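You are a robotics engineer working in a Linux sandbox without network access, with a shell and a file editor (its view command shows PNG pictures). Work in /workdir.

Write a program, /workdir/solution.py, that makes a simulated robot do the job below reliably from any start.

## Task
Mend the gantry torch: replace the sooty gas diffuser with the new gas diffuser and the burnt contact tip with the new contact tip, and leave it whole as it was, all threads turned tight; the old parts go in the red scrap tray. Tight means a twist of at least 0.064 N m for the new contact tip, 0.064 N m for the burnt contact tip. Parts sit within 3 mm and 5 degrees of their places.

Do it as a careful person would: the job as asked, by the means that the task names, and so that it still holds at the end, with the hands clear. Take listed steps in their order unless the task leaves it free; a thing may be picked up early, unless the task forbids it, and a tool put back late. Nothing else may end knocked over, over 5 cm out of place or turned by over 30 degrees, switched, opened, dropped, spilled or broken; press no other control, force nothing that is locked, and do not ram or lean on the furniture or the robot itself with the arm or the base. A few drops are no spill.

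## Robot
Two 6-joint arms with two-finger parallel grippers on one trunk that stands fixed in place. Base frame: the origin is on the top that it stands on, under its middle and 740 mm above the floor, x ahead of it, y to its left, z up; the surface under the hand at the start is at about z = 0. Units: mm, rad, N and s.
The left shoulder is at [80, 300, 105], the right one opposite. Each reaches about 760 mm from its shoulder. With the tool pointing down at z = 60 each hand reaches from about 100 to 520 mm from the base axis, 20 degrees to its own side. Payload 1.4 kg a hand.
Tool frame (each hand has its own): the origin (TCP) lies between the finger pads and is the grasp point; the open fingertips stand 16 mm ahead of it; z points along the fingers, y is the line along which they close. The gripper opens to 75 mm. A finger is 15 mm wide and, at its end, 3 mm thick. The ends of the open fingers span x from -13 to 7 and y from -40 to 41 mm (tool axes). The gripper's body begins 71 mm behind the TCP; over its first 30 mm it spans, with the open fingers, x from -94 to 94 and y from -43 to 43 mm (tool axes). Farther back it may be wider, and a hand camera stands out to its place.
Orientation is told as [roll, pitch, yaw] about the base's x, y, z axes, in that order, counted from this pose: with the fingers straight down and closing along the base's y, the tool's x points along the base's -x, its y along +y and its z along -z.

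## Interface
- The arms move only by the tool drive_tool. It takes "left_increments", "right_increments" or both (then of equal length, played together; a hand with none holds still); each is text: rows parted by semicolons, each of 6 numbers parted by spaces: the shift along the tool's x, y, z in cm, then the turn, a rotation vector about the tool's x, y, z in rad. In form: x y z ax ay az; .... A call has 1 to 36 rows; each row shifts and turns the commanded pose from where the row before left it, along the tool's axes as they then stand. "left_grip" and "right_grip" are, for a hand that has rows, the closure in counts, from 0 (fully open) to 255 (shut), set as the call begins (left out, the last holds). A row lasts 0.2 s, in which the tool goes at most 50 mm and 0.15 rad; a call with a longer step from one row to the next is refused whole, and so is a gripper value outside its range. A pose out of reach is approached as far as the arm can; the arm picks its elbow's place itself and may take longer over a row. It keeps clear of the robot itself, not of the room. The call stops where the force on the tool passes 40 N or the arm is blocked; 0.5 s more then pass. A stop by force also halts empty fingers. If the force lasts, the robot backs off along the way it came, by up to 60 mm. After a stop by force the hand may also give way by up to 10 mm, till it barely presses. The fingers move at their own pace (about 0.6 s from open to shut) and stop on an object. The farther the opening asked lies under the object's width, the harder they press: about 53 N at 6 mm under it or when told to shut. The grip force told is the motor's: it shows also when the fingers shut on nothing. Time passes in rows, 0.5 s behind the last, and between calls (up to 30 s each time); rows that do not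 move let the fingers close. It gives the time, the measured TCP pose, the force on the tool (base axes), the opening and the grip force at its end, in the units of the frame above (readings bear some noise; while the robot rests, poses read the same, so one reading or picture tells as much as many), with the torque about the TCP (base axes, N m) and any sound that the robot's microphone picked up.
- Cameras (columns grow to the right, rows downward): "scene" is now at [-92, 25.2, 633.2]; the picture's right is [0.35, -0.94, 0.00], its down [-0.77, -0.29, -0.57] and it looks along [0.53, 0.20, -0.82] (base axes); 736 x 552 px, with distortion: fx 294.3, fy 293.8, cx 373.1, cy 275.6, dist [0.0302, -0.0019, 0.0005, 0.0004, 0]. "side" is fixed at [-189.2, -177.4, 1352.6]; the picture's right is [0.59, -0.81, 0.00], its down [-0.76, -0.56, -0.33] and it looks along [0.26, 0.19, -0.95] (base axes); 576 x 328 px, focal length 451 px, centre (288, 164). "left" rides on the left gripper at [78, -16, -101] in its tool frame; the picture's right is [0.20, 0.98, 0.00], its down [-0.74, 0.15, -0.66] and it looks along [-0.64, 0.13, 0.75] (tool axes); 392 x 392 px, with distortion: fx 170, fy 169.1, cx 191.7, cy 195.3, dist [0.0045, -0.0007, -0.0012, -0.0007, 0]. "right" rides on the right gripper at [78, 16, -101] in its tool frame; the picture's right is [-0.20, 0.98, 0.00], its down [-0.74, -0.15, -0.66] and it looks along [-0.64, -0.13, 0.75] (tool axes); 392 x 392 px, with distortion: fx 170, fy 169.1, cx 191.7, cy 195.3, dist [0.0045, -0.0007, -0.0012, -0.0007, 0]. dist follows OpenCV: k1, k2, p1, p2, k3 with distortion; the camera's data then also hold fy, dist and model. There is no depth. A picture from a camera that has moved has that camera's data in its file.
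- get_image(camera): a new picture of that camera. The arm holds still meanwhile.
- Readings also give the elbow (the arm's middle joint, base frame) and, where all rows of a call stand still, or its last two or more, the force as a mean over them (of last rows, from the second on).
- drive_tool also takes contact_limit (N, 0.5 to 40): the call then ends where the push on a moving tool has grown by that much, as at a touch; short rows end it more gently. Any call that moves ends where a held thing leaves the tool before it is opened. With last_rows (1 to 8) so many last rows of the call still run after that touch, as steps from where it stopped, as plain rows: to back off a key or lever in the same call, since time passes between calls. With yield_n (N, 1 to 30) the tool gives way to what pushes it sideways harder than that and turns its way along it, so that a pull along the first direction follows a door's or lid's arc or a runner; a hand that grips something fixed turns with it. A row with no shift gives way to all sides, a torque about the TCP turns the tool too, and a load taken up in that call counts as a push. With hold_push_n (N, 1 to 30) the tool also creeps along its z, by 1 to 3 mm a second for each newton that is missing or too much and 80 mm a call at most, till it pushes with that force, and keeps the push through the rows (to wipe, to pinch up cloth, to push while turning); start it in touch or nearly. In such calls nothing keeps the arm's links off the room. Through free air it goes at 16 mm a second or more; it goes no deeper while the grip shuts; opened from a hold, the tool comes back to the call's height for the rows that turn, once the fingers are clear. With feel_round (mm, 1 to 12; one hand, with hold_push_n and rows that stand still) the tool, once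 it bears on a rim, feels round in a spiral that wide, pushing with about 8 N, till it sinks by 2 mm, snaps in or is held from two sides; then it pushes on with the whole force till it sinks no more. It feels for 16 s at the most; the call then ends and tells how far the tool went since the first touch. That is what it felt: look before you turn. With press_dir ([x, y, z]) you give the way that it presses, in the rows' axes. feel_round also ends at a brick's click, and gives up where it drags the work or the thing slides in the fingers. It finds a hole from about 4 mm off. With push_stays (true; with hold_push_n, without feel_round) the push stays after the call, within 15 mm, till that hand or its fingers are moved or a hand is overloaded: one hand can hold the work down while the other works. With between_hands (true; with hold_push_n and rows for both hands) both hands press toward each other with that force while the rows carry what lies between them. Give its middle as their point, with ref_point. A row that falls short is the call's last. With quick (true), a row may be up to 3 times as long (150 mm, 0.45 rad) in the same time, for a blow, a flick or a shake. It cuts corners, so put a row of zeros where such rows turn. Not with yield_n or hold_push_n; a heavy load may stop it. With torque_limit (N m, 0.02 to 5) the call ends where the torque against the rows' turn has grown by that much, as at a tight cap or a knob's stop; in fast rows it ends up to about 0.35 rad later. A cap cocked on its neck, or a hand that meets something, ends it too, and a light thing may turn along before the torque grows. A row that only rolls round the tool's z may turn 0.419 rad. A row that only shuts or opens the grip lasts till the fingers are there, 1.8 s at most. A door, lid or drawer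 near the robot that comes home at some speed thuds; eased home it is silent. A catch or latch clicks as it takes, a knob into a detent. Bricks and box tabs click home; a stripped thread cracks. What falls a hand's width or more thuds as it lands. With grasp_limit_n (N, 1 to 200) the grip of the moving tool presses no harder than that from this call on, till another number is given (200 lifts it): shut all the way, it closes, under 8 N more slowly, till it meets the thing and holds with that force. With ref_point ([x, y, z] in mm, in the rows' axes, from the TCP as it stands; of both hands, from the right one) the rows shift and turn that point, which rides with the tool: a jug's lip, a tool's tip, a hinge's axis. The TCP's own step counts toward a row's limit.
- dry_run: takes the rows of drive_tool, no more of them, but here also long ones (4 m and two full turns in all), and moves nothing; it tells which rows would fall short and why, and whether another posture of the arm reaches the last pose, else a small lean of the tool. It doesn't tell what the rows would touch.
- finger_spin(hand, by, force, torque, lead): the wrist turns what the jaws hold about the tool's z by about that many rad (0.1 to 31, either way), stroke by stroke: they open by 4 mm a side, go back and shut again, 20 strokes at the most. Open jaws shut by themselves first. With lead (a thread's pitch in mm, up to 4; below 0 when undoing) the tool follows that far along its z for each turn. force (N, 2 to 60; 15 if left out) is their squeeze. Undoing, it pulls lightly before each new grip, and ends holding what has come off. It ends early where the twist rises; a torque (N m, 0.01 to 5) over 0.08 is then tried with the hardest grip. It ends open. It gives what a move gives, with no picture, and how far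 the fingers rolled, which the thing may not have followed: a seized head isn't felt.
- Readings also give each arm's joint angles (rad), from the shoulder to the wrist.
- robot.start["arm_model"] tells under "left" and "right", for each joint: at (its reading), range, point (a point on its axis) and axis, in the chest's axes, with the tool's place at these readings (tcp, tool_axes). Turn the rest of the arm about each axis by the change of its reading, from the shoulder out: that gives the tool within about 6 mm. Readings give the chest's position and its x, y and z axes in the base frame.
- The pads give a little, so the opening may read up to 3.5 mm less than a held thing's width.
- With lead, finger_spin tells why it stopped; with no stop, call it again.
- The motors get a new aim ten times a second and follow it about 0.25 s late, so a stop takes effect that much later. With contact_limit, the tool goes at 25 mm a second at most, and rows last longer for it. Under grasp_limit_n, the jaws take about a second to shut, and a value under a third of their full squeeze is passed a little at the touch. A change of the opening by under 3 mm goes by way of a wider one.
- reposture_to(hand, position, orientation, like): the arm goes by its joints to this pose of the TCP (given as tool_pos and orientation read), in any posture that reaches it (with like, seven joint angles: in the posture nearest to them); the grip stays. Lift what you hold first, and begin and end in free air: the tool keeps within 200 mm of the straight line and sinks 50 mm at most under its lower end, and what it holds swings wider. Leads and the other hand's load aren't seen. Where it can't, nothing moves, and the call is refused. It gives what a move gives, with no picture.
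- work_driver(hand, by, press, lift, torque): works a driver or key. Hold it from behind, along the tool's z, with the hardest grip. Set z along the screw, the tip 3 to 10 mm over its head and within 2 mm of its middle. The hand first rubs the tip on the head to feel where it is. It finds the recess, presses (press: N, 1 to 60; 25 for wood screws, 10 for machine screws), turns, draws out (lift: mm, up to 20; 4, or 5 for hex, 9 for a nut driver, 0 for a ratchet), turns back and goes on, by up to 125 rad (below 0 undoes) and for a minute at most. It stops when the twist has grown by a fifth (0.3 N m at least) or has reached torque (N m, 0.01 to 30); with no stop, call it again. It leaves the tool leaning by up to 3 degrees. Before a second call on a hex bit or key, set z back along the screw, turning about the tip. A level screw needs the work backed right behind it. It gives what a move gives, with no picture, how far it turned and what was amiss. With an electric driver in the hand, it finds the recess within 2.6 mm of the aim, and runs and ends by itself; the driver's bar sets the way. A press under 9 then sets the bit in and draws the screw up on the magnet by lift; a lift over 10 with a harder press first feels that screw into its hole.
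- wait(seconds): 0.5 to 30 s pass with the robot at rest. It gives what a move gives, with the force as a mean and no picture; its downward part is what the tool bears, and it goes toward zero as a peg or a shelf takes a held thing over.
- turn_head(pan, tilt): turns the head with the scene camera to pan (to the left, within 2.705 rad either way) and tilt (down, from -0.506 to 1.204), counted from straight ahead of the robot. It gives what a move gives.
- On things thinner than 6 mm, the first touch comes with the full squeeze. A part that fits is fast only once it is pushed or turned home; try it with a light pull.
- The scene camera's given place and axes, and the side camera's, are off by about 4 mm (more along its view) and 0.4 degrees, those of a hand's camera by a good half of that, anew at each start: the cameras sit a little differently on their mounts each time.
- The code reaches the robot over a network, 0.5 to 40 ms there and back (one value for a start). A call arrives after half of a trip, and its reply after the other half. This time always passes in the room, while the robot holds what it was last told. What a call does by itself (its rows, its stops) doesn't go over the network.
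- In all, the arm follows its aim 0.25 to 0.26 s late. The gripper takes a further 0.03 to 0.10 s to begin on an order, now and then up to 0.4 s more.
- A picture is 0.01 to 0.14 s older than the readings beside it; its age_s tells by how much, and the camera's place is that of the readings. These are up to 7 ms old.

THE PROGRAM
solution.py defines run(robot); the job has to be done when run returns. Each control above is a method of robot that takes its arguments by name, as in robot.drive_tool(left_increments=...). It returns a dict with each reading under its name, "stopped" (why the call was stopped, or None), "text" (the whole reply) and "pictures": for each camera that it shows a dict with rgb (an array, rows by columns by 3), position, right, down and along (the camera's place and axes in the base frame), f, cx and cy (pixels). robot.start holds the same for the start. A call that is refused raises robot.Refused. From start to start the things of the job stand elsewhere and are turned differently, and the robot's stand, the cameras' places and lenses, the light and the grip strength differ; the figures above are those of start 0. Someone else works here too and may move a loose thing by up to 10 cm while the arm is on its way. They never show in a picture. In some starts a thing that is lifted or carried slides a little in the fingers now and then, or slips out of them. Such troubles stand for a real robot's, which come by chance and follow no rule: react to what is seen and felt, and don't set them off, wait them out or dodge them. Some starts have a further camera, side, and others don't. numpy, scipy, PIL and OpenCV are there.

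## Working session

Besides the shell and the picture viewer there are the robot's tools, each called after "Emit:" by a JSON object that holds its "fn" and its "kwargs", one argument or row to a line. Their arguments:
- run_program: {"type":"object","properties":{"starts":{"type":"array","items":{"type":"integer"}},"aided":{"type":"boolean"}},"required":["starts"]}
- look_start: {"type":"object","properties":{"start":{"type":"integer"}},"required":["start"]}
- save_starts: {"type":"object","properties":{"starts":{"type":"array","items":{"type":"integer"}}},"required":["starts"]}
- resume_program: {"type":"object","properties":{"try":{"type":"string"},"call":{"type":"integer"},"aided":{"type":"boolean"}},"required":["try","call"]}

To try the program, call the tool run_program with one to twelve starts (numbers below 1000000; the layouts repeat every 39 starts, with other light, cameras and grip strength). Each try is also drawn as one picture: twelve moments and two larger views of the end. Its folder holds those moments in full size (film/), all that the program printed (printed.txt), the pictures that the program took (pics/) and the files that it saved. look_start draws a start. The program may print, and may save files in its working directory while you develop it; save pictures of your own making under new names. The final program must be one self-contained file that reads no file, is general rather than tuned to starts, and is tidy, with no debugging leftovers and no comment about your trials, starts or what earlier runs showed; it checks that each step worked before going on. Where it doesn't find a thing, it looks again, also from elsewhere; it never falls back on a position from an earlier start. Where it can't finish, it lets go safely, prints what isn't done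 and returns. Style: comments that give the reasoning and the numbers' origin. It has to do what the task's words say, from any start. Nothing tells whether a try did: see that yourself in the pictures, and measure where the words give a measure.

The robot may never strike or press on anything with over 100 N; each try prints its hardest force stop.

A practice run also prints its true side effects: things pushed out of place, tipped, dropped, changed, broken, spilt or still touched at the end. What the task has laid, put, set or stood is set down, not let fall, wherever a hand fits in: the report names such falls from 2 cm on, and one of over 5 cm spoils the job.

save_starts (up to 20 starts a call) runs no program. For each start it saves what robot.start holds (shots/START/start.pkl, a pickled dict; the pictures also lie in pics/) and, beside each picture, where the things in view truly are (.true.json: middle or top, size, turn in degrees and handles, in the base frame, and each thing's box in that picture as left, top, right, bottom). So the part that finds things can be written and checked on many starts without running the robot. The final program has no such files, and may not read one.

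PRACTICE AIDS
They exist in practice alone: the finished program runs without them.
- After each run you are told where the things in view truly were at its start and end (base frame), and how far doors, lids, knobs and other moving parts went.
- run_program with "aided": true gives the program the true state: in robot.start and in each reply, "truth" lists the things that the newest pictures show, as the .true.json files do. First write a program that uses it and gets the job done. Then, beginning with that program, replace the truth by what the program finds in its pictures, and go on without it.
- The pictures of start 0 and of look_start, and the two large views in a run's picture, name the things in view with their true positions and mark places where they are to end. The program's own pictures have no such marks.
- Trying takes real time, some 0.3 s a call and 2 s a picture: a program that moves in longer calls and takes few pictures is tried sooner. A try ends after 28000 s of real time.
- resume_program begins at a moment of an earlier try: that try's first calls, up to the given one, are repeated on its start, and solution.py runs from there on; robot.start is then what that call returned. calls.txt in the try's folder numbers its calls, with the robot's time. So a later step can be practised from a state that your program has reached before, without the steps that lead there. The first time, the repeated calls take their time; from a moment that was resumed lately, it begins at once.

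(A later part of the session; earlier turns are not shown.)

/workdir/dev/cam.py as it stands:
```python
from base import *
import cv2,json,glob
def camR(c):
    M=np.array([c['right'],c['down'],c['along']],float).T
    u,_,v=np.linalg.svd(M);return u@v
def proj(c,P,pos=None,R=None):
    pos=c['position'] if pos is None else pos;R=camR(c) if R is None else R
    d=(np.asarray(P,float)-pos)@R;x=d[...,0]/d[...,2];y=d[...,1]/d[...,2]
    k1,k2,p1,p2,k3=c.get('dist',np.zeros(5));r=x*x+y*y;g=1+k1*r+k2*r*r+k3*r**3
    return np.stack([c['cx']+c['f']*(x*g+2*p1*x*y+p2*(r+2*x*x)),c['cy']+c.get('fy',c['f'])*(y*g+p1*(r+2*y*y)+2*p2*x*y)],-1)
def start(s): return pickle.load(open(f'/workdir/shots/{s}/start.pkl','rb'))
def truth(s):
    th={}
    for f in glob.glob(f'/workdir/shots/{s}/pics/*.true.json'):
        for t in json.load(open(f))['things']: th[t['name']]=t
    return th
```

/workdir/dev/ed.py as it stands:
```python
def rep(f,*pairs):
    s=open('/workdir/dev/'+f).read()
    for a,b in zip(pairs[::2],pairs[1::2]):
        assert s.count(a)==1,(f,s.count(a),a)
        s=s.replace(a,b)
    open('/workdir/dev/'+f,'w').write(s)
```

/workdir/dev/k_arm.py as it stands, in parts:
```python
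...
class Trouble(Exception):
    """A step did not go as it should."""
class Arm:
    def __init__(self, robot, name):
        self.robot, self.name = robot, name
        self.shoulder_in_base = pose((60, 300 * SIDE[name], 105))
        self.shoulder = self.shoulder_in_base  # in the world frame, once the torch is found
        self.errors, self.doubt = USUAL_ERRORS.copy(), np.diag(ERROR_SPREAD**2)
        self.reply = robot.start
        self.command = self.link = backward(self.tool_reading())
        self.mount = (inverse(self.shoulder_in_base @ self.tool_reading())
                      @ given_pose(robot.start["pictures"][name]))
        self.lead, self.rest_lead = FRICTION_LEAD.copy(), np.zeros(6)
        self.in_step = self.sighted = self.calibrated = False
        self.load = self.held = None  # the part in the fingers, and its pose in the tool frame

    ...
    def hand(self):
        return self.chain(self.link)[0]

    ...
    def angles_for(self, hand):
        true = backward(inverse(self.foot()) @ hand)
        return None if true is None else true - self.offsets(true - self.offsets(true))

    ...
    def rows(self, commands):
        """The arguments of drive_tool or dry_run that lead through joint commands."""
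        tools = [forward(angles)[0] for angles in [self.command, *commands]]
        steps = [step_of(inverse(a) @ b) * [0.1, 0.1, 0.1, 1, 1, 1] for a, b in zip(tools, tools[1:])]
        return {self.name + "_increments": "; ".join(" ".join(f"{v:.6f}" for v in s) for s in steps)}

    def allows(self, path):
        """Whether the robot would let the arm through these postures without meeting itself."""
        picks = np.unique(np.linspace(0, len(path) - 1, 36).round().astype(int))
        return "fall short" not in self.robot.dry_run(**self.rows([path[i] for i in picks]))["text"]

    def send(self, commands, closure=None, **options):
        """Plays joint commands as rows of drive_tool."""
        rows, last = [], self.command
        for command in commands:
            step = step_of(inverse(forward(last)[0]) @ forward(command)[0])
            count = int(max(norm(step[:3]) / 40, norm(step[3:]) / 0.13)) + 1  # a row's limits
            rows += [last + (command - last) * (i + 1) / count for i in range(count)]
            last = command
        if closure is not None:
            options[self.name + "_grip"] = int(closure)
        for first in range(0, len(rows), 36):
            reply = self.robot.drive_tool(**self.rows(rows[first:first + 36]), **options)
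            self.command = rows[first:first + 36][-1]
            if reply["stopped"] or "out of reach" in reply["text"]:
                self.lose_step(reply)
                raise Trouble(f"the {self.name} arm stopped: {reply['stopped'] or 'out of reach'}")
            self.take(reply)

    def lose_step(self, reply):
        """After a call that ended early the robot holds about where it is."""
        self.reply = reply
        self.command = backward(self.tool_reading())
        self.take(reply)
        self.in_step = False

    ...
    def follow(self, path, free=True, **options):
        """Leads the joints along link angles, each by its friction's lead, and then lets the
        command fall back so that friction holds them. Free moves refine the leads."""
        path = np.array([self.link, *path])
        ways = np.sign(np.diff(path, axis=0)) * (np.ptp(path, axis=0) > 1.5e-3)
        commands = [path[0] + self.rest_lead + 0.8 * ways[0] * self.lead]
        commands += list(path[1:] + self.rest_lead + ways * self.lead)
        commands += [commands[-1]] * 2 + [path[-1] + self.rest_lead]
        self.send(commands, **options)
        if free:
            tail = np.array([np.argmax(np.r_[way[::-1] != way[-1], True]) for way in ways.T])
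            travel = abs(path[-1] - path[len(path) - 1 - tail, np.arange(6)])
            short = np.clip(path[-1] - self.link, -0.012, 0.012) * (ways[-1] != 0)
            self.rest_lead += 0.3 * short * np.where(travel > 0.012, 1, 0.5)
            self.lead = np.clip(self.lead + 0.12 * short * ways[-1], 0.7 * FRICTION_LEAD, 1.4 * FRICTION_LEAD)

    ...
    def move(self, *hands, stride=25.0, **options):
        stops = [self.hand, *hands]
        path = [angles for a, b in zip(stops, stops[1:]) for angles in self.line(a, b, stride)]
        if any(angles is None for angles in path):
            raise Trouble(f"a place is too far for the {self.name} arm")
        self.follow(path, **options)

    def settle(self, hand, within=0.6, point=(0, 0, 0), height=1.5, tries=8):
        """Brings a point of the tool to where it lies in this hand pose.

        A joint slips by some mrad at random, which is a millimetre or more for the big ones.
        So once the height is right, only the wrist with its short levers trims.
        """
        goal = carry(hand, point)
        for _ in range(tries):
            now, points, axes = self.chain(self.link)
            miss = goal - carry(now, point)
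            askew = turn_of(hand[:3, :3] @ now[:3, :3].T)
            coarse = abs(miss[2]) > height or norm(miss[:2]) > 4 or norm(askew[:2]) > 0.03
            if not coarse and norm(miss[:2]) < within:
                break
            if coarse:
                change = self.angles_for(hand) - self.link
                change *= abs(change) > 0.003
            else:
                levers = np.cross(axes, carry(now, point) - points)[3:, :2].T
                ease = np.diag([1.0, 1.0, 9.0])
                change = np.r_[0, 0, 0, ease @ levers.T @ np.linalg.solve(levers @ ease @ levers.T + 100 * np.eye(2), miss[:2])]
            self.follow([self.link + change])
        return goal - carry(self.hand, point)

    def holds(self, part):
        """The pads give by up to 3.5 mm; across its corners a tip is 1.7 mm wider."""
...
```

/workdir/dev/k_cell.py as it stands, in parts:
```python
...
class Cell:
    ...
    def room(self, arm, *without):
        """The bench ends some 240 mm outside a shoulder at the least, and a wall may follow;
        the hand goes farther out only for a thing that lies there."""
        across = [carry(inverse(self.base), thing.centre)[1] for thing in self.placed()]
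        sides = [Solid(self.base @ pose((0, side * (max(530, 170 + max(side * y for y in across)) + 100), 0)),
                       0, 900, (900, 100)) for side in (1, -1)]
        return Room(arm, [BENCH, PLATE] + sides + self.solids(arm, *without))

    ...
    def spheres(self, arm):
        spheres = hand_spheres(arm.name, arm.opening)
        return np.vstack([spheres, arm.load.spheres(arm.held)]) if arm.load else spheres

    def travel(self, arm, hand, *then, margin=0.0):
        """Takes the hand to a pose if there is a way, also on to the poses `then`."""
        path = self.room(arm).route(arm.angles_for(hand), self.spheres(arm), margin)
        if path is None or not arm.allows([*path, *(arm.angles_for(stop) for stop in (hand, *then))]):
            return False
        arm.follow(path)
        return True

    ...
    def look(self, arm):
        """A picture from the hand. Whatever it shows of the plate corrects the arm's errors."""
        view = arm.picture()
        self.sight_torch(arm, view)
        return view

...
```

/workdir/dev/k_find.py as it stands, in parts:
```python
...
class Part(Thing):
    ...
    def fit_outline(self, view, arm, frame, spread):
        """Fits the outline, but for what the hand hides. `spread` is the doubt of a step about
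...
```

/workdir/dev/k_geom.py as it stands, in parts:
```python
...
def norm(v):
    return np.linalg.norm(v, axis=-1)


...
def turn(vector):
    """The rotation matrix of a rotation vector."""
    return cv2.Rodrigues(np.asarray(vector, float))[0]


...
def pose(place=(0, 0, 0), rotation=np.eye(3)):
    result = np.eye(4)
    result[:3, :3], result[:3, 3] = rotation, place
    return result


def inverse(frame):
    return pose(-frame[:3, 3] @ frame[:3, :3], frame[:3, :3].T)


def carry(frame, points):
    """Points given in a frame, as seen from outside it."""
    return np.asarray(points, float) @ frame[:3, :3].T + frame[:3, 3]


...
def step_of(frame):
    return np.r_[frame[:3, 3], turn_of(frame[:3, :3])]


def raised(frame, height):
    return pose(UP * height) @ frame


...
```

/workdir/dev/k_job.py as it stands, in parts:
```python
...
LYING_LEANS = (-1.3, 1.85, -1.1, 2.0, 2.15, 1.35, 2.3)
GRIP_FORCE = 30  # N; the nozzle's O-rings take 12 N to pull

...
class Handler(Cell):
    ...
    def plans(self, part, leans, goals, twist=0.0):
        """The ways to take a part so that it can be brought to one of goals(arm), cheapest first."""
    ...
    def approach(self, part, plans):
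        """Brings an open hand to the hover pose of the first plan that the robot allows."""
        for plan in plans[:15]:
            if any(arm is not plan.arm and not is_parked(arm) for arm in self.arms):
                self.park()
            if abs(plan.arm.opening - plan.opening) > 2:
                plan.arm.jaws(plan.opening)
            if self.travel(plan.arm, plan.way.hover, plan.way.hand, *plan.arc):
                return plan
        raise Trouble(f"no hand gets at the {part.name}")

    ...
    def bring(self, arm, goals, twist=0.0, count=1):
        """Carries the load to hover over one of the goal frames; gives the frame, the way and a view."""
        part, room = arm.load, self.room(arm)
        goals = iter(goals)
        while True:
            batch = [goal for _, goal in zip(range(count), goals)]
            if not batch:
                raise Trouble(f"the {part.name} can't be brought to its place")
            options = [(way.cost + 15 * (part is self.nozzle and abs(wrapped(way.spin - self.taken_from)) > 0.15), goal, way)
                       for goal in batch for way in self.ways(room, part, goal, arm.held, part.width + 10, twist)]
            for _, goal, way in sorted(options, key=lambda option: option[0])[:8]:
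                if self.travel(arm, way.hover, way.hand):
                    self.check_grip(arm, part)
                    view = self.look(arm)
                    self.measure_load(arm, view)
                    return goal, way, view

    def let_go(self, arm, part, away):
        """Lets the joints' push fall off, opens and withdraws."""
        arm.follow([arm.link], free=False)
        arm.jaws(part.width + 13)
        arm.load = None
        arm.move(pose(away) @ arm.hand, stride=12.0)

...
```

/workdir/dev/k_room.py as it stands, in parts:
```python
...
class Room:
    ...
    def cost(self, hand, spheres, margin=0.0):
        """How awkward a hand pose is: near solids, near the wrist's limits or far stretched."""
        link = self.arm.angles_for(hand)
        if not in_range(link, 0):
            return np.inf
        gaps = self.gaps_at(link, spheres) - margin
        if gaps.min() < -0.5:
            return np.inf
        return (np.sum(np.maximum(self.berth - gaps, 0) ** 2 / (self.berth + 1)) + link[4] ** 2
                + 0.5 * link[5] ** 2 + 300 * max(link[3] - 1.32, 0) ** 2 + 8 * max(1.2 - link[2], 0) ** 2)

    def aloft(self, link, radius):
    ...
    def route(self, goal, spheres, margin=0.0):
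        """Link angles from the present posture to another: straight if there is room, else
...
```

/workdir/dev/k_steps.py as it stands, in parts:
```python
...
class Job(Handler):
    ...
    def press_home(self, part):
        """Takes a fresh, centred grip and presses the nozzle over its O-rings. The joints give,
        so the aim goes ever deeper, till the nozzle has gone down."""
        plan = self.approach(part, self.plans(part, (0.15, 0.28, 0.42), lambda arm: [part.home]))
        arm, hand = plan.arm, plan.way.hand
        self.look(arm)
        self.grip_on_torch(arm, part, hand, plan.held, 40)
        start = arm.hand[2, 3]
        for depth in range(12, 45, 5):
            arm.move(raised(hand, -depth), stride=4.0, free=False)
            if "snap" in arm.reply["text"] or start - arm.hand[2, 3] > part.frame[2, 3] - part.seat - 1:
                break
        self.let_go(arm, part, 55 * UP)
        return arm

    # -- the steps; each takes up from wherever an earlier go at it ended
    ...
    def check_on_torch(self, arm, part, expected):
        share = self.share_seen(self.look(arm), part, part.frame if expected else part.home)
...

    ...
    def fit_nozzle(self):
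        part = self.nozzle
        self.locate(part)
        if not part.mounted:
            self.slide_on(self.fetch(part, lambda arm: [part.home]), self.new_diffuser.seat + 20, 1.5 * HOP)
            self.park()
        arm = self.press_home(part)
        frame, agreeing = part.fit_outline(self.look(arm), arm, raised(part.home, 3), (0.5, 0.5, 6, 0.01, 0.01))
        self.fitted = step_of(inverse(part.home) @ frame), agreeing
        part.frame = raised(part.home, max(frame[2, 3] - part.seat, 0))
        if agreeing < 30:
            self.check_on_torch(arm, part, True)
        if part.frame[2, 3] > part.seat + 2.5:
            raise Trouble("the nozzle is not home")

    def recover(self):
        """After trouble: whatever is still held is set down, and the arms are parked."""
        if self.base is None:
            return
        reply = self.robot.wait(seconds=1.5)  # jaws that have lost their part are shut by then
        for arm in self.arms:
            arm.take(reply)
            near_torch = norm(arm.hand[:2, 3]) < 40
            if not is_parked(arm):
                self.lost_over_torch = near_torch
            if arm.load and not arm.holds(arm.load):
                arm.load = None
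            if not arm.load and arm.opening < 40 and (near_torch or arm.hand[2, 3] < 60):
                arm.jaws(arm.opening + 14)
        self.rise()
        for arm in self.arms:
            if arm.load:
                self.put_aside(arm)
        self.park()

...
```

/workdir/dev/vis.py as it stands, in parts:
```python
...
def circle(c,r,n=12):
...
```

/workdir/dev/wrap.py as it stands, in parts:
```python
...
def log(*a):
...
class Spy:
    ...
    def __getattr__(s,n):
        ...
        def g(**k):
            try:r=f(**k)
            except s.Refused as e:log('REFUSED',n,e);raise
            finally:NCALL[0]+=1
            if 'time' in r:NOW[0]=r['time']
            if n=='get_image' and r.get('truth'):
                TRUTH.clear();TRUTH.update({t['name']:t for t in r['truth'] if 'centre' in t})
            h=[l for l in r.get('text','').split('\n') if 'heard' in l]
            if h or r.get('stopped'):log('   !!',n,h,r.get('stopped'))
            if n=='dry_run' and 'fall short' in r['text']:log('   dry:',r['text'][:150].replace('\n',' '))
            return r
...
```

```bash
cd /workdir/dev; export OMP_NUM_THREADS=1; cat > e.py <<'E'
from ed import rep
rep('k_arm.py',
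'''        self.load = self.held = None  # the part''','''        self.troubled = []  # postures in which a step went wrong
        self.load = self.held = None  # the part''',
'''    def allows(self, path):
        """Whether the robot would let the arm through these postures without meeting itself."""
        picks = np.unique(np.linspace(0, len(path) - 1, 36).round().astype(int))
        return "fall short" not in self.robot.dry_run(**self.rows([path[i] for i in picks]))["text"]
''','''    def allows(self, path, hands):
        """Whether the robot would let the arm along a path, and on through some hand poses,
        without meeting itself."""
        picks = np.unique(np.linspace(len(path) - 1, 0, 36 - len(hands)).round().astype(int))
        links = [path[i] for i in picks] + [self.angles_for(hand) for hand in hands]
        return (all(link is not None for link in links)
                and "fall short" not in self.robot.dry_run(**self.rows(links))["text"])
''',
'''            if reply["stopped"] or "out of reach" in reply["text"]:
                self.lose_step(reply)
                raise Trouble(f"the {self.name} arm stopped: {reply['stopped'] or 'out of reach'}")
''','''            if reply["stopped"]:
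                self.lose_step(reply)
                raise Trouble(f"the {self.name} arm stopped: {reply['stopped']}")
''',
'''        self.send(commands, **options)
        if free:
''','''        self.send(commands, **options)
        if "out of reach" in self.reply["text"]:  # harmless if it was only the lead
            if abs(path[-1] - self.link).max() > 0.04:
                raise Trouble(f"the {self.name} arm would meet the robot")
        elif free:
''',
'''            self.follow([self.link + change])
        return goal - carry(self.hand, point)
''','''            self.follow([self.link + change])
        if norm(goal - carry(self.hand, point)) > 5:
            raise Trouble(f"the {self.name} hand does not get to its place")
''')
rep('k_room.py',
'''        """How awkward a hand pose is: near solids, near the wrist's limits or far stretched."""''',
'''        """How awkward a hand pose is: near solids, near the wrist's limits, far stretched, or
        like one that has led to trouble."""''',
''' + 8 * max(1.2 - link[2], 0) ** 2)''',''' + 8 * max(1.2 - link[2], 0) ** 2
                + 8 * sum(abs(link - other).max() < 0.2 for other in self.arm.troubled))''')
rep('k_cell.py',
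'''    def travel(self, arm, hand, *then, margin=0.0):
        """Takes the hand to a pose if there is a way, also on to the poses `then`."""
        path = self.room(arm).route(arm.angles_for(hand), self.spheres(arm), margin)
        if path is None or not arm.allows([*path, *(arm.angles_for(stop) for stop in (hand, *then))]):
            return False
''','''    def travel(self, arm, hand, *then, margin=0.0, slack=0.0):
        """Takes the hand to a pose if there is a way, also on to the poses `then` and `slack`
        mm round the last of them, for the corrections to come."""
        path = self.room(arm).route(arm.angles_for(hand), self.spheres(arm), margin)
        around = [pose(shift) @ last for last in then[-1:] for shift in circle(-slack * UP, slack, 4)[0]]
        if path is None or not arm.allows(path, [*then, *around]):
            return False
''')
rep('k_job.py',
'''        for plan in plans[:15]:
''','''        for slack, plan in product(SLACKS, plans[:15]):
''',
'plan.way.hand, *plan.arc):','*plan.arc[::-1], plan.way.hand, slack=slack):',
'''            for _, goal, way in sorted(options, key=lambda option: option[0])[:8]:
                if self.travel(arm, way.hover, way.hand):''','''            for slack, (_, goal, way) in product(SLACKS, sorted(options, key=lambda option: option[0])[:8]):
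                if self.travel(arm, way.hover, way.hand, slack=slack):''',
'''GRIP_FORCE =''','''SLACKS = (9, 3)  # mm; friction's lead puts the command up to 8 mm beyond the hand
GRIP_FORCE =''')
rep('k_steps.py',
'''        so the aim goes ever deeper, till the nozzle has gone down."""''','''        so the aim goes ever deeper: one step beyond the snap, or to twice the rings' force."""''',
'''        start = arm.hand[2, 3]
        for depth in range(12, 45, 5):
            arm.move(raised(hand, -depth), stride=4.0, free=False)
            if "snap" in arm.reply["text"] or start - arm.hand[2, 3] > part.frame[2, 3] - part.seat - 1:
                break
        self.let_go(arm, part, 55 * UP)
        return arm
''','''        snapped = False
        for depth in range(14, 50, 5):
            arm.move(raised(hand, -depth), stride=4.0, free=False)
            if snapped or arm.reply[arm.name + "_ft_force"][2] > 24:
                break
            snapped = "snap" in arm.reply["text"]
        snapped = snapped or "snap" in arm.reply["text"]
        self.let_go(arm, part, 55 * UP)
        return arm, snapped
''',
'''        arm = self.press_home(part)
        frame, agreeing = part.fit_outline(self.look(arm), arm, raised(part.home, 3), (0.5, 0.5, 6, 0.01, 0.01))
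        self.fitted = step_of(inverse(part.home) @ frame), agreeing
        part.frame = raised(part.home, max(frame[2, 3] - part.seat, 0))
        if agreeing < 30:
            self.check_on_torch(arm, part, True)
        if part.frame[2, 3] > part.seat + 2.5:
            raise Trouble("the nozzle is not home")
''','''        arm, snapped = self.press_home(part)
        frame, agreeing = part.fit_outline(self.look(arm), arm, raised(part.home, 3), (0.5, 0.5, 6, 0.01, 0.01))
        self.fitted = step_of(inverse(part.home) @ frame), agreeing
        proud = max(frame[2, 3] - part.seat, 0)  # a picture tells it to some 2 mm
        part.frame = raised(part.home, proud)
        if agreeing < 30:
            self.check_on_torch(arm, part, True)
        if proud > (5 if snapped else 2.5):
            raise Trouble("the nozzle is not home")
''',
'''                self.lost_over_torch = near_torch
''','''                self.lost_over_torch = near_torch
                arm.troubled.append(arm.link)
''')
rep('wrap.py',"            if n=='dry_run' and","            if n=='drive_tool' and 'out of reach' in r['text']:log('   oor:',r['text'][r['text'].index('out of reach'):][40:170].replace('\\n',' '))\n            if n=='dry_run' and")
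E
python3 e.py; python3 -c "import wrap"; grep -n "settle(" k_*.py
```

```text
k_arm.py:220:    def settle(self, hand, within=0.6, point=(0, 0, 0), height=1.5, tries=8):
k_job.py:150:        arm.settle(hand, 0.8, carry(plan.held, part.grip * UP), height=1.0)
k_job.py:168:        arm.settle(hand, 0.7, carry(held, part.grip * UP))
k_steps.py:132:                arm.settle(raised(hand, height), 0.5, arm.held[:3, 3], height=1.2)
```

Emit:
{"fn": "run_program", "kwargs": {
  "starts": [1,2,5,12,33,38],
  "aided": true
}}

```text
start 1: the program ran to its end; ended at 793 s after 308 calls; force stops 0; side effects: tn tip is still touched; picture: runs/024_start1/film.png
truly, at the start (base frame, mm): new gas diffuser middle [172.0, -250.0, 10.0], turned -123.0 degrees; new contact tip middle [305.0, -321.0, 6.0], turned -100.0 degrees; long copper nozzle middle [230.0, -90.0, 103.0], turned -90.0 degrees; scrap top [220.0, 210.0, 4.0], turned -90.0 degrees; leaflet middle [454.0, -131.0, 133.0], turned -100.0 degrees; red scrap tray middle [220.0, 210.0, 16.0], turned -90.0 degrees
truly, at the end (base frame, mm): new gas diffuser middle [230.0, -90.0, 89.0], turned -51.0 degrees; new contact tip middle [230.0, -71.0, 165.0], turned -134.0 degrees; long copper nozzle middle [130.0, 27.0, 38.0], turned -91.0 degrees; sooty gas diffuser middle [221.0, 212.0, 14.0], turned -102.0 degrees; burnt contact tip middle [229.0, 178.0, 27.0], turned -106.0 degrees; scrap top [220.0, 210.0, 4.0], turned -90.0 degrees; leaflet middle [455.0, -130.0, 133.0], turned -100.0 degrees; red scrap tray middle [220.0, 210.0, 16.0], turned -90.0 degrees
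Trouble in the step 'screw the new contact tip in tight': row 8 steps farther than a row can; nothing moved
Trouble in the step 'screw the new contact tip in tight': the new contact tip can't be brought to its place
Trouble in the step 'screw the new contact tip in tight': the new contact tip can't be brought to its place
Trouble in the step 'screw the new contact tip in tight': the new contact tip can't be brought to its place
Trouble in the step 'screw the new contact tip in tight': the new contact tip can't be brought to its place
Trouble in the step 'screw the new contact tip in tight': the new contact tip can't be brought to its place
Trouble in the step 'let go safely': the new contact tip can't be brought to its place
Trouble in the step 'let go safely': the new contact tip can't be brought to its place
Trouble in the step 'let go safely': the new contact tip can't be brought to its place
Trouble in the step 'let go safely': the new contact tip can't be brought to its place
Trouble in the step 'let go safely': the new contact tip can't be brought to its place
Trouble in the step 'let go safely': the new contact tip can't be brought to its place
Not done: screw the new contact tip in tight; put the nozzle back on; take the hands clear
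calls 308 pics 36 time 792.9 cpu 97

start 2: the simulator could not run this start; take another

start 5: the simulator could not run this start; take another

start 12: the simulator could not run this start; take another

start 33: the program ran to its end; ended at 117 s after 41 calls; force stops 0; side effects: none; picture: runs/024_start33/film.png
truly, at the start (base frame, mm): new gas diffuser middle [118.0, -148.0, 10.0], turned -20.0 degrees; new contact tip middle [31.0, -119.0, 23.0], turned -138.0 degrees; long copper nozzle middle [180.0, -40.0, 103.0], turned -90.0 degrees; burnt contact tip middle [180.0, -40.0, 117.0], turned -90.0 degrees; scrap top [170.0, 260.0, 4.0], turned -90.0 degrees; leaflet middle [377.0, 46.0, 133.0], turned -90.0 degrees; red scrap tray middle [170.0, 260.0, 16.0], turned -90.0 degrees
truly, at the end (base frame, mm): new gas diffuser middle [118.0, -148.0, 10.0], turned -20.0 degrees; new contact tip middle [31.0, -119.0, 23.0], turned -138.0 degrees; long copper nozzle middle [180.0, -40.0, 103.0], turned -90.0 degrees; burnt contact tip middle [180.0, -40.0, 117.0], turned -90.0 degrees; scrap top [154.0, 260.0, 4.0], turned -94.0 degrees; leaflet middle [344.0, 53.0, 133.0], turned -79.0 degrees; red scrap tray middle [154.0, 260.0, 16.0], turned -94.0 degrees
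Trouble in the step 'take the nozzle off': the left arm has no way back
Trouble in the step 'take the nozzle off': the left arm has no way back
Trouble in the step 'take the nozzle off': the left arm has no way back
Trouble in the step 'take the nozzle off': the left arm has no way back
Trouble in the step 'take the nozzle off': the left arm has no way back
Trouble in the step 'take the nozzle off': the left arm has no way back
Trouble in the step 'let go safely': the left arm has no way back
Trouble in the step 'let go safely': the left arm has no way back
Trouble in the step 'let go safely': the left arm has no way back
Trouble in the step 'let go safely': the left arm has no way back
Trouble in the step 'let go safely': the left arm has no way back
Trouble in the step 'let go safely': the left arm has no way back
Not done: take the nozzle off; put the burnt contact tip in the scrap tray; put the sooty gas diffuser in the scrap tray; fit the new gas diffuser; screw the new contact tip in tight; put the nozzle back on; take the hands clear
calls 41 pics 7 time 117.4 cpu 35

start 38: the simulator could not run this start; take another
```

```bash
cd /workdir/dev; ls ../runs | tail -8; ls ../runs/024_*; ./lg 24 33 prepare 50; ./lg 24 1 fit_tip 40
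```

```text
022_start8
023_start5
024_start1
024_start12
024_start2
024_start33
024_start38
024_start5
../runs/024_start1:
calls.txt
film
film.png
log.txt
pics
printed.txt
rec.pkl
solution.py

../runs/024_start12:
log.txt
pics
printed.txt
solution.py

../runs/024_start2:
log.txt
pics
printed.txt
solution.py

../runs/024_start33:
calls.txt
film
film.png
log.txt
pics
printed.txt
rec.pkl
solution.py

../runs/024_start38:
log.txt
pics
printed.txt
solution.py

../runs/024_start5:
log.txt
pics
printed.txt
solution.py
 0 0 prepare ========
 8 12 sees new contact tip [-149.2 -78.2 22.5] up fit0.70 err [-0.2 0.8 -0.5]
 8 12 sees new gas diffuser [ -60.2 -108.1 10. ] up fit0.95 err [ 1.8 -0.1 0. ]
 8 12 survey #0
 11 23 sight_torch #1 True r [-34.8 -79.3 212.2] h73 l0.43 o74.9 sd0.8
 14 29 sight_torch #2 True r [ 9.2 57.1 178.8] h15 l0.33 o74.9 sd0.2
 18 40 sight_torch #3 True r [-14.5 68.8 143.5] h134 l0.30 o74.9 sd0.3
 24 63 sight_torch #4 True l [-27.7 89.1 214.1] h-60 l0.35 o75.1 sd0.6
 27 69 sight_torch #5 True l [ -4.9 52. 174.3] h-119 l0.31 o75.1 sd0.4
 30 73 sight_torch #6 True l [ -0.4 106.5 147.9] h-90 l0.31 o75.1 sd0.2
 30 73 take_nozzle_off ========
 30 73 TROUBLE the left arm has no way back
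 30 73 recover ========
 31 78 TROUBLE the left arm has no way back
 31 78 recover ========
 32 82 TROUBLE the left arm has no way back
 32 82 recover ========
 33 86 TROUBLE the left arm has no way back
 33 86 recover ========
 34 90 TROUBLE the left arm has no way back
 34 90 recover ========
 35 94 TROUBLE the left arm has no way back
 35 94 recover ========
 36 98 TROUBLE the left arm has no way back
 36 98 recover ========
 37 102 TROUBLE the left arm has no way back
 37 102 recover ========
 38 106 TROUBLE the left arm has no way back
 38 106 recover ========
 39 110 TROUBLE the left arm has no way back
 39 110 recover ========
 40 114 TROUBLE the left arm has no way back
 40 114 recover ========
 41 117 TROUBLE the left arm has no way back
 224 592 fit_tip ========
 226 599 sees new contact tip [ 71.3 -230.6 5.5] lying170 fit0.85 err [-3.7 0.4 -0.5]
 226 599 sees nozzle [-100.7 116.4 38. ] up fit0.95 err [-0.7 -0.6 0. ]
 226 599 survey #27
 229 622 approach new contact tip cost30 op29 arc0 r [ 67.2 -231. 92.1] h-10 l0.47 o29.3
 230 622 sight_torch #28 False r [ 67.2 -231. 92.1] h-10 l0.47 o29.3 sd1.5
 230 622 sees new contact tip [ 76.6 -232.7 5.5] lying-10 fit0.96 err [ 1.6 -1.7 -0.5]
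 230 622 TROUBLE the new contact tip lies otherwise than it seemed
 233 646 approach new contact tip cost23 op29 arc0 r [ 68.3 -233.1 92.8] h-10 l0.43 o29.3
 234 646 sight_torch #29 False r [ 68.3 -233.1 92.8] h-10 l0.43 o29.3 sd1.5
 234 646 sees new contact tip [ 76.7 -233.1 5.5] lying-10 fit0.96 err [ 1.7 -2.1 -0.5]
 236 648 sight_torch #30 False r [ 69.8 -232.3 46.5] h-10 l0.42 o29.3 sd1.5
 236 648 sees new contact tip [ 75.6 -232.5 5.5] lying-10 fit0.93 err [ 0.6 -1.5 -0.5]
 246 666 shut_on r [ 69.5 -231.8 17.6] h-10 l0.43 o11.9 F[-0.8 1.8 -0.4]
 247 669 lift r [ 69.2 -231.8 94.3] h-10 l0.43 o11.9
 250 673 sight_torch #31 True r [ 19.4 -108.8 91. ] h59 l0.42 o11.9 sd0.3 load err [ 0.4 -0.6 0.9]
 250 673 measure_load [-0.2 -0.1 1.4 0.2 0. 0. ] 40 -> err [1.2 0.6 1. ]
 250 673 bring r [ 19.4 -108.8 91. ] h59 l0.42 o11.9 goal [ 13.9 -124.4 5.5]
 252 678 let_go r [ 20.3 -109.6 18.5] h60 l0.43 o11.9 foot [ 12.9 -122.6 6.5] F[-1. 0.1 4. ]
 259 698 approach new contact tip cost9 op29 arc0 r [ 22.5 -97.9 89.4] h60 l0.38 o28.9
 260 698 sight_torch #32 True r [ 23.5 -96.4 90.3] h59 l0.37 o28.9 sd0.5
 260 698 sees new contact tip [ 25.6 -101.5 5.5] lying59 fit0.96 err [ 1.6 2.5 -0.5]
 262 701 sight_torch #33 True r [ 27.2 -97.2 45.9] h60 l0.37 o28.9 sd0.4
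 262 701 sees new contact tip [ 25.1 -102.2 5.5] lying59 fit0.98 err [ 1.1 1.8 -0.5]
 272 718 shut_on r [ 25.9 -99.3 18.3] h60 l0.38 o12.1 F[-1.3 -0.8 2.9]
 273 721 lift r [ 29.6 -96.3 87.4] h60 l0.37 o12.0
 276 728 sight_torch #34 False r [ -6.7 -11.8 165.3] h58 l1.19 o12.0 sd1.2 load err [-1.1 0.1 2.4]
 276 728 measure_load [-0.2 -0.1 -1.4 0.3 -0. -0. ] 41 -> err [-1.1 -0.2 1. ]
 276 728 bring r [ -6.7 -11.8 165.3] h58 l1.19 o12.0 goal [ 0. 0. 94.]
 278 731 sight_torch #35 False r [ -7.1 -10.1 131.1] h59 l1.19 o12.0 sd1.2 load err [-1.6 0.6 -0.2]
 291 752 foot_height [ 2.7 3.9 102.3] F[ 1.3 -1.5 0.5]
 294 758 holds_fast False rose 9.4 r [-14.8 12.4 130.1] h15 l1.17 o12.0
 294 758 foot_height [ -5.9 15.6 102.6] F[-0.6 -2.1 -0.1]
 295 760 REFUSED drive_tool row 8 steps farther than a row can; nothing moved
 296 760 recover ========
 298 764 TROUBLE the new contact tip can't be brought to its place
 298 764 recover ========
 299 767 TROUBLE the new contact tip can't be brought to its place
 299 767 recover ========
 300 770 TROUBLE the new contact tip can't be brought to its place
```

View /workdir/runs/024_start33/film.png

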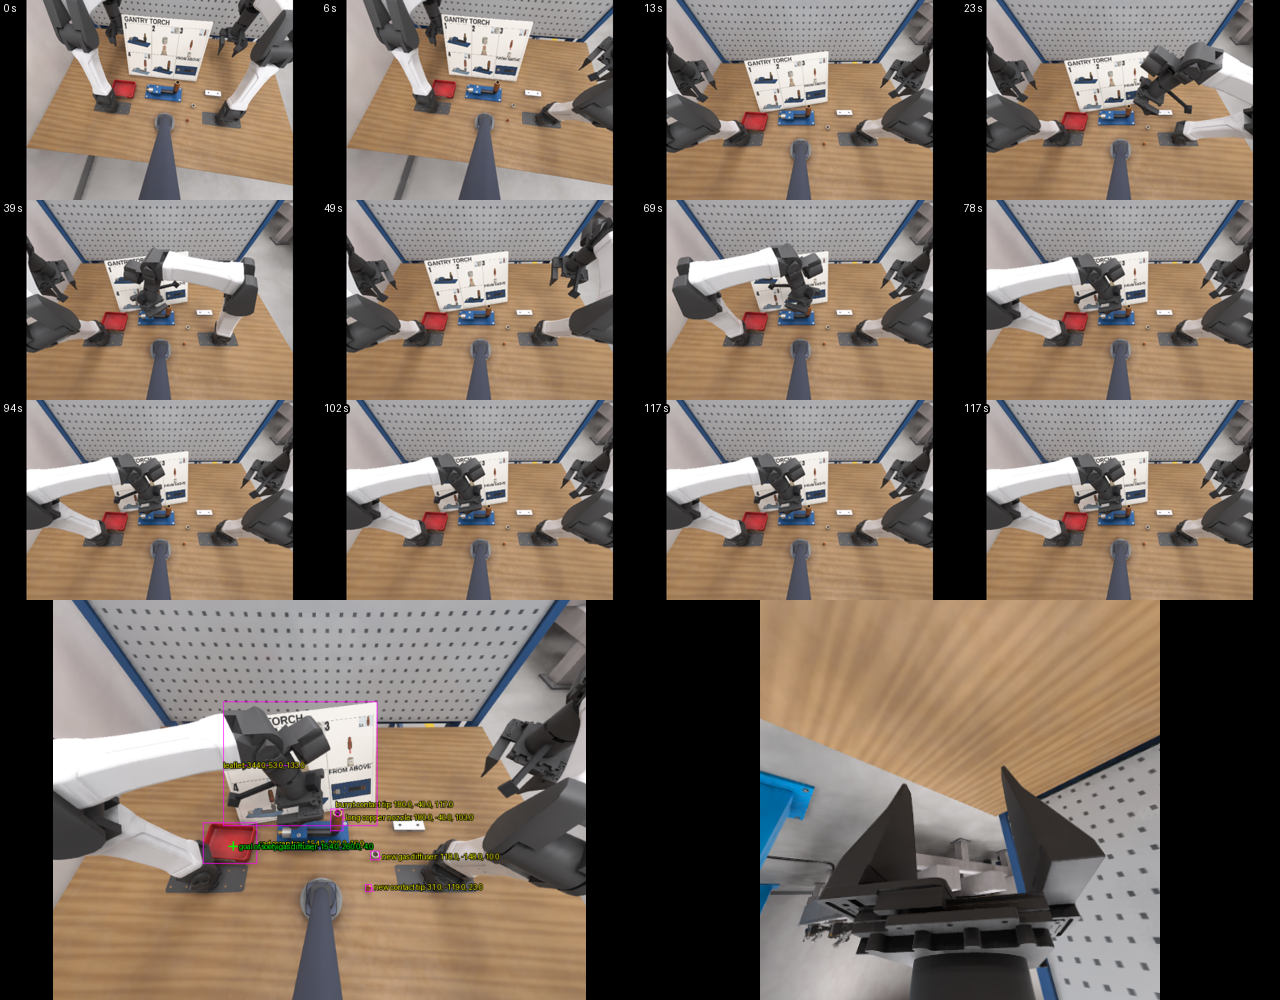

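```bash
cd /workdir/dev; for s in 2 5 12 38; do echo == $s; tail -4 ../runs/024_start$s/log.txt | cut -c1-200; tail -3 ../runs/024_start$s/printed.txt; ls -la --time-style=full-iso ../runs/024_start$s/log.txt; done; ls -la --time-style=full-iso ../runs/024_start1/log.txt ../runs/024_start33/log.txt; df -h /workdir /tmp | cat; free -m
cat > t12.py <<'E'
from t7 import *
for s in range(39):
    st=start(s);t=truth(s);L=t['leaflet'];r=turn(UP*np.radians(L['yaw']+90));c=np.array(L['centre'])*FLAT;o=[]
    for n in 'left','right':
        p=np.array(st[n+'_tool_pos']);q=(p-c)@r;o.append('%s %s rel x%4d y-edge %4d'%(n[0],p.round().astype(int),q[0],SIDE[n]*q[1]-210))
    print(s,L['centre'][:2],L['yaw'],*o)
E
python3 t12.py
```

```text
== 2
 342  904 sight_torch #53 True l [-15.1 230.2 172.9] h-30 l0.32 o28.9 sd0.3
 342  904 sees new contact tip NO (true [36.  5. 31.])
 346  917 sight_torch #54 True l [-150.1  185.6  175.3] h-59 l0.32 o28.9 sd0.4
 346  917 sees new contact tip NO (true [36.  5. 31.])
Trouble in the step 'screw the new contact tip in tight': the new contact tip is no longer there
Trouble in the step 'screw the new contact tip in tight': the new contact tip is not to be found
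-rw-r--r-- 1 agent agent 14452 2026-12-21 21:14:39.248758648 +0000 ../runs/024_start2/log.txt
== 5
 362  915 shut_on r [ -0.7  -2.9 123.6] h74 l0.28 o10.6 F[-1.1 -2.  -0.4]
 363  920 swing_back r [ -2.4  -1.2 123.4] h15 l0.28 o10.6 tw []
 368  932 shut_on r [ -0.1  -3.7 123.4] h74 l0.28 o10.9 F[-1.5 -0.4 -0.1]
 369  936 swing_back r [ -2.2  -1.7 123.2] h14 l0.28 o10.9 tw []
-rw-r--r-- 1 agent agent 12720 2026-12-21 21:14:41.036758710 +0000 ../runs/024_start5/log.txt
== 12
 348  894 shut_on r [ -0.   -2.5 125.5] h105 l0.28 o10.9 F[ 0.9 -0.3 -0.5]
 349  901 swing_back r [ -3.9   1.4 125.1] h-14 l0.29 o10.8 tw []
 357  920 shut_on r [  0.4  -3.3 125. ] h105 l0.27 o10.6 F[ 0.9  0.  -0.2]
 358  928 swing_back r [ -3.9   0.9 124.4] h-14 l0.28 o10.6 tw []
Trouble in the step 'put the sooty gas diffuser in the scrap tray': the left hand does not get to its place
-rw-r--r-- 1 agent agent 13419 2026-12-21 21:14:37.736758596 +0000 ../runs/024_start12/log.txt
== 38
 331  909 swing_back l [  3.1   3.5 122.9] h-119 l0.29 o10.8 tw []
 336  923 shut_on l [ -2.3   0.3 122.4] h0 l0.27 o10.6 F[-0.2 -1.8  0.7]
 337  931 swing_back l [  2.9   3.3 122. ] h-119 l0.29 o10.6 tw []
 343  947 shut_on l [ -2.2   0.6 122.2] h1 l0.27 o10.8 F[-0.6 -1.3 -0.1]
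-rw-r--r-- 1 agent agent 13109 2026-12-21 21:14:37.364758583 +0000 ../runs/024_start38/log.txt
-rw-r--r-- 1 agent agent 13182 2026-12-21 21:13:58.328757238 +0000 ../runs/024_start1/log.txt
-rw-r--r-- 1 agent agent  1708 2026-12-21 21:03:32.936735684 +0000 ../runs/024_start33/log.txt
Filesystem      Size  Used Avail Use% Mounted on
/dev/vda        252G  3.7G   78G   5% /
/dev/vda        252G  3.7G   78G   5% /
               total        used        free      shared  buff/cache   available
Mem:            3987         366        3427          13         416        3620
Swap:              0           0           0
0 [486.0, 87.0] -86.0 l [307 293 120] rel x-164 y-edge    7 r [ 401 -293  122] rel x-111 y-edge  162
1 [454.0, -131.0] -100.0 l [401 293 119] rel x-125 y-edge  198 r [ 308 -293  126] rel x-115 y-edge  -25
2 [491.0, 82.0] -96.0 l [398 292 117] rel x-114 y-edge  -10 r [ 401 -292  122] rel x -50 y-edge  171
3 [448.0, 128.0] -86.0 l [307 293 124] rel x-128 y-edge  -35 r [ 399 -293  122] rel x -78 y-edge  206
4 [464.0, -97.0] -94.0 l [400 292 117] rel x -91 y-edge  173 r [ 307 -294  124] rel x-143 y-edge   -2
5 [417.0, -142.0] -88.0 l [399 292 118] rel x  -2 y-edge  224 r [ 308 -293  125] rel x-114 y-edge  -63
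6 [512.0, 4.0] -105.0 l [400 292 116] rel x-182 y-edge   38 r [ 398 -293  123] rel x -32 y-edge  106
7 [515.0, -33.0] -89.0 l [398 292 115] rel x-110 y-edge  116 r [ 399 -292  123] rel x-120 y-edge   46
8 [497.0, 66.0] -78.0 l [309 292 129] rel x-137 y-edge   50 r [ 400 -292  124] rel x-169 y-edge  120
9 [512.0, 71.0] -75.0 l [308 293 126] rel x-139 y-edge   57 r [ 399 -293  124] rel x-203 y-edge  112
10 [520.0, 88.0] -93.0 l [401 293 116] rel x-129 y-edge  -11 r [ 400 -293  123] rel x -99 y-edge  176
11 [432.0, 59.0] -79.0 l [299 241 127] rel x -95 y-edge   -6 r [ 400 -292  123] rel x -98 y-edge  128
12 [459.0, -160.0] -85.0 l [400 292 120] rel x -19 y-edge  245 r [ 307 -294  124] rel x-163 y-edge  -90
13 [474.0, -77.0] -87.0 l [399 293 114] rel x -55 y-edge  163 r [ 307 -292  125] rel x-178 y-edge   -3
14 [494.0, -65.0] -105.0 l [401 293 117] rel x-182 y-edge  111 r [ 307 -294  125] rel x-121 y-edge   59
15 [514.0, 21.0] -94.0 l [399 293 116] rel x-133 y-edge   53 r [ 401 -293  122] rel x -91 y-edge  111
16 [459.0, -74.0] -91.0 l [400 292 117] rel x -65 y-edge  155 r [ 308 -293  124] rel x-147 y-edge   11
17 [460.0, 33.0] -94.0 l [308 293 126] rel x-169 y-edge   38 r [ 401 -293  122] rel x -36 y-edge  118
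18 [500.0, 43.0] -78.0 l [307 294 127] rel x-136 y-edge   75 r [ 400 -291  123] rel x-167 y-edge   96
19 [482.0, 84.0] -78.0 l [308 294 135] rel x-126 y-edge   31 r [ 400 -292  123] rel x-158 y-edge  141
20 [507.0, -99.0] -87.0 l [400 292 118] rel x -86 y-edge  185 r [ 399 -292  124] rel x-117 y-edge  -22
21 [503.0, 37.0] -83.0 l [306 293 116] rel x-163 y-edge   67 r [ 399 -293  123] rel x-143 y-edge  104
22 [530.0, 123.0] -103.0 l [400 293 115] rel x-164 y-edge  -73 r [ 400 -293  122] rel x -33 y-edge  224
23 [433.0, 112.0] -92.0 l [308 293 142] rel x-130 y-edge  -33 r [ 400 -292  123] rel x -19 y-edge  194
24 [438.0, 74.0] -89.0 l [308 292 130] rel x-126 y-edge   10 r [ 400 -292  122] rel x -44 y-edge  155
25 [498.0, -192.0] -93.0 l [399 293 123] rel x-124 y-edge  268 r [ 397 -292  126] rel x -96 y-edge -105
26 [519.0, -14.0] -95.0 l [400 292 114] rel x-145 y-edge   84 r [ 401 -292  122] rel x -93 y-edge   77
27 [507.0, 95.0] -100.0 l [400 292 106] rel x-139 y-edge  -34 r [ 400 -293  124] rel x -38 y-edge  190
28 [509.0, -9.0] -88.0 l [399 292 112] rel x -99 y-edge   94 r [ 398 -293  127] rel x-120 y-edge   70
29 [494.0, 117.0] -108.0 l [399 292 116] rel x-144 y-edge  -72 r [ 398 -294  127] rel x  35 y-edge  210
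30 [504.0, -181.0] -72.0 l [399 292 116] rel x  46 y-edge  272 r [ 399 -292  123] rel x-133 y-edge -136
31 [442.0, 92.0] -89.0 l [309 293 118] rel x-129 y-edge   -7 r [ 400 -292  122] rel x -48 y-edge  173
32 [495.0, 74.0] -103.0 l [397 292 117] rel x-144 y-edge  -19 r [ 401 -293  123] rel x  -9 y-edge  168
33 [377.0, 46.0] -90.0 l [399 295 121] rel x  22 y-edge   39 r [ 400 -293  123] rel x  22 y-edge  129
34 [517.0, -22.0] -77.0 l [399 291 115] rel x -44 y-edge  121 r [ 400 -293  122] rel x-174 y-edge   27
35 [515.0, -10.0] -81.0 l [398 292 116] rel x -68 y-edge  106 r [ 400 -292  123] rel x-157 y-edge   50
36 [519.0, 70.0] -99.0 l [399 291 116] rel x-153 y-edge  -10 r [ 399 -294  123] rel x -61 y-edge  167
37 [515.0, 97.0] -88.0 l [400 292 118] rel x-108 y-edge  -10 r [ 399 -293  122] rel x-129 y-edge  175
38 [438.0, 231.0] -78.0 l [306 293 127] rel x-115 y-edge -121 r [ 400 -293  122] rel x-145 y-edge  294
```

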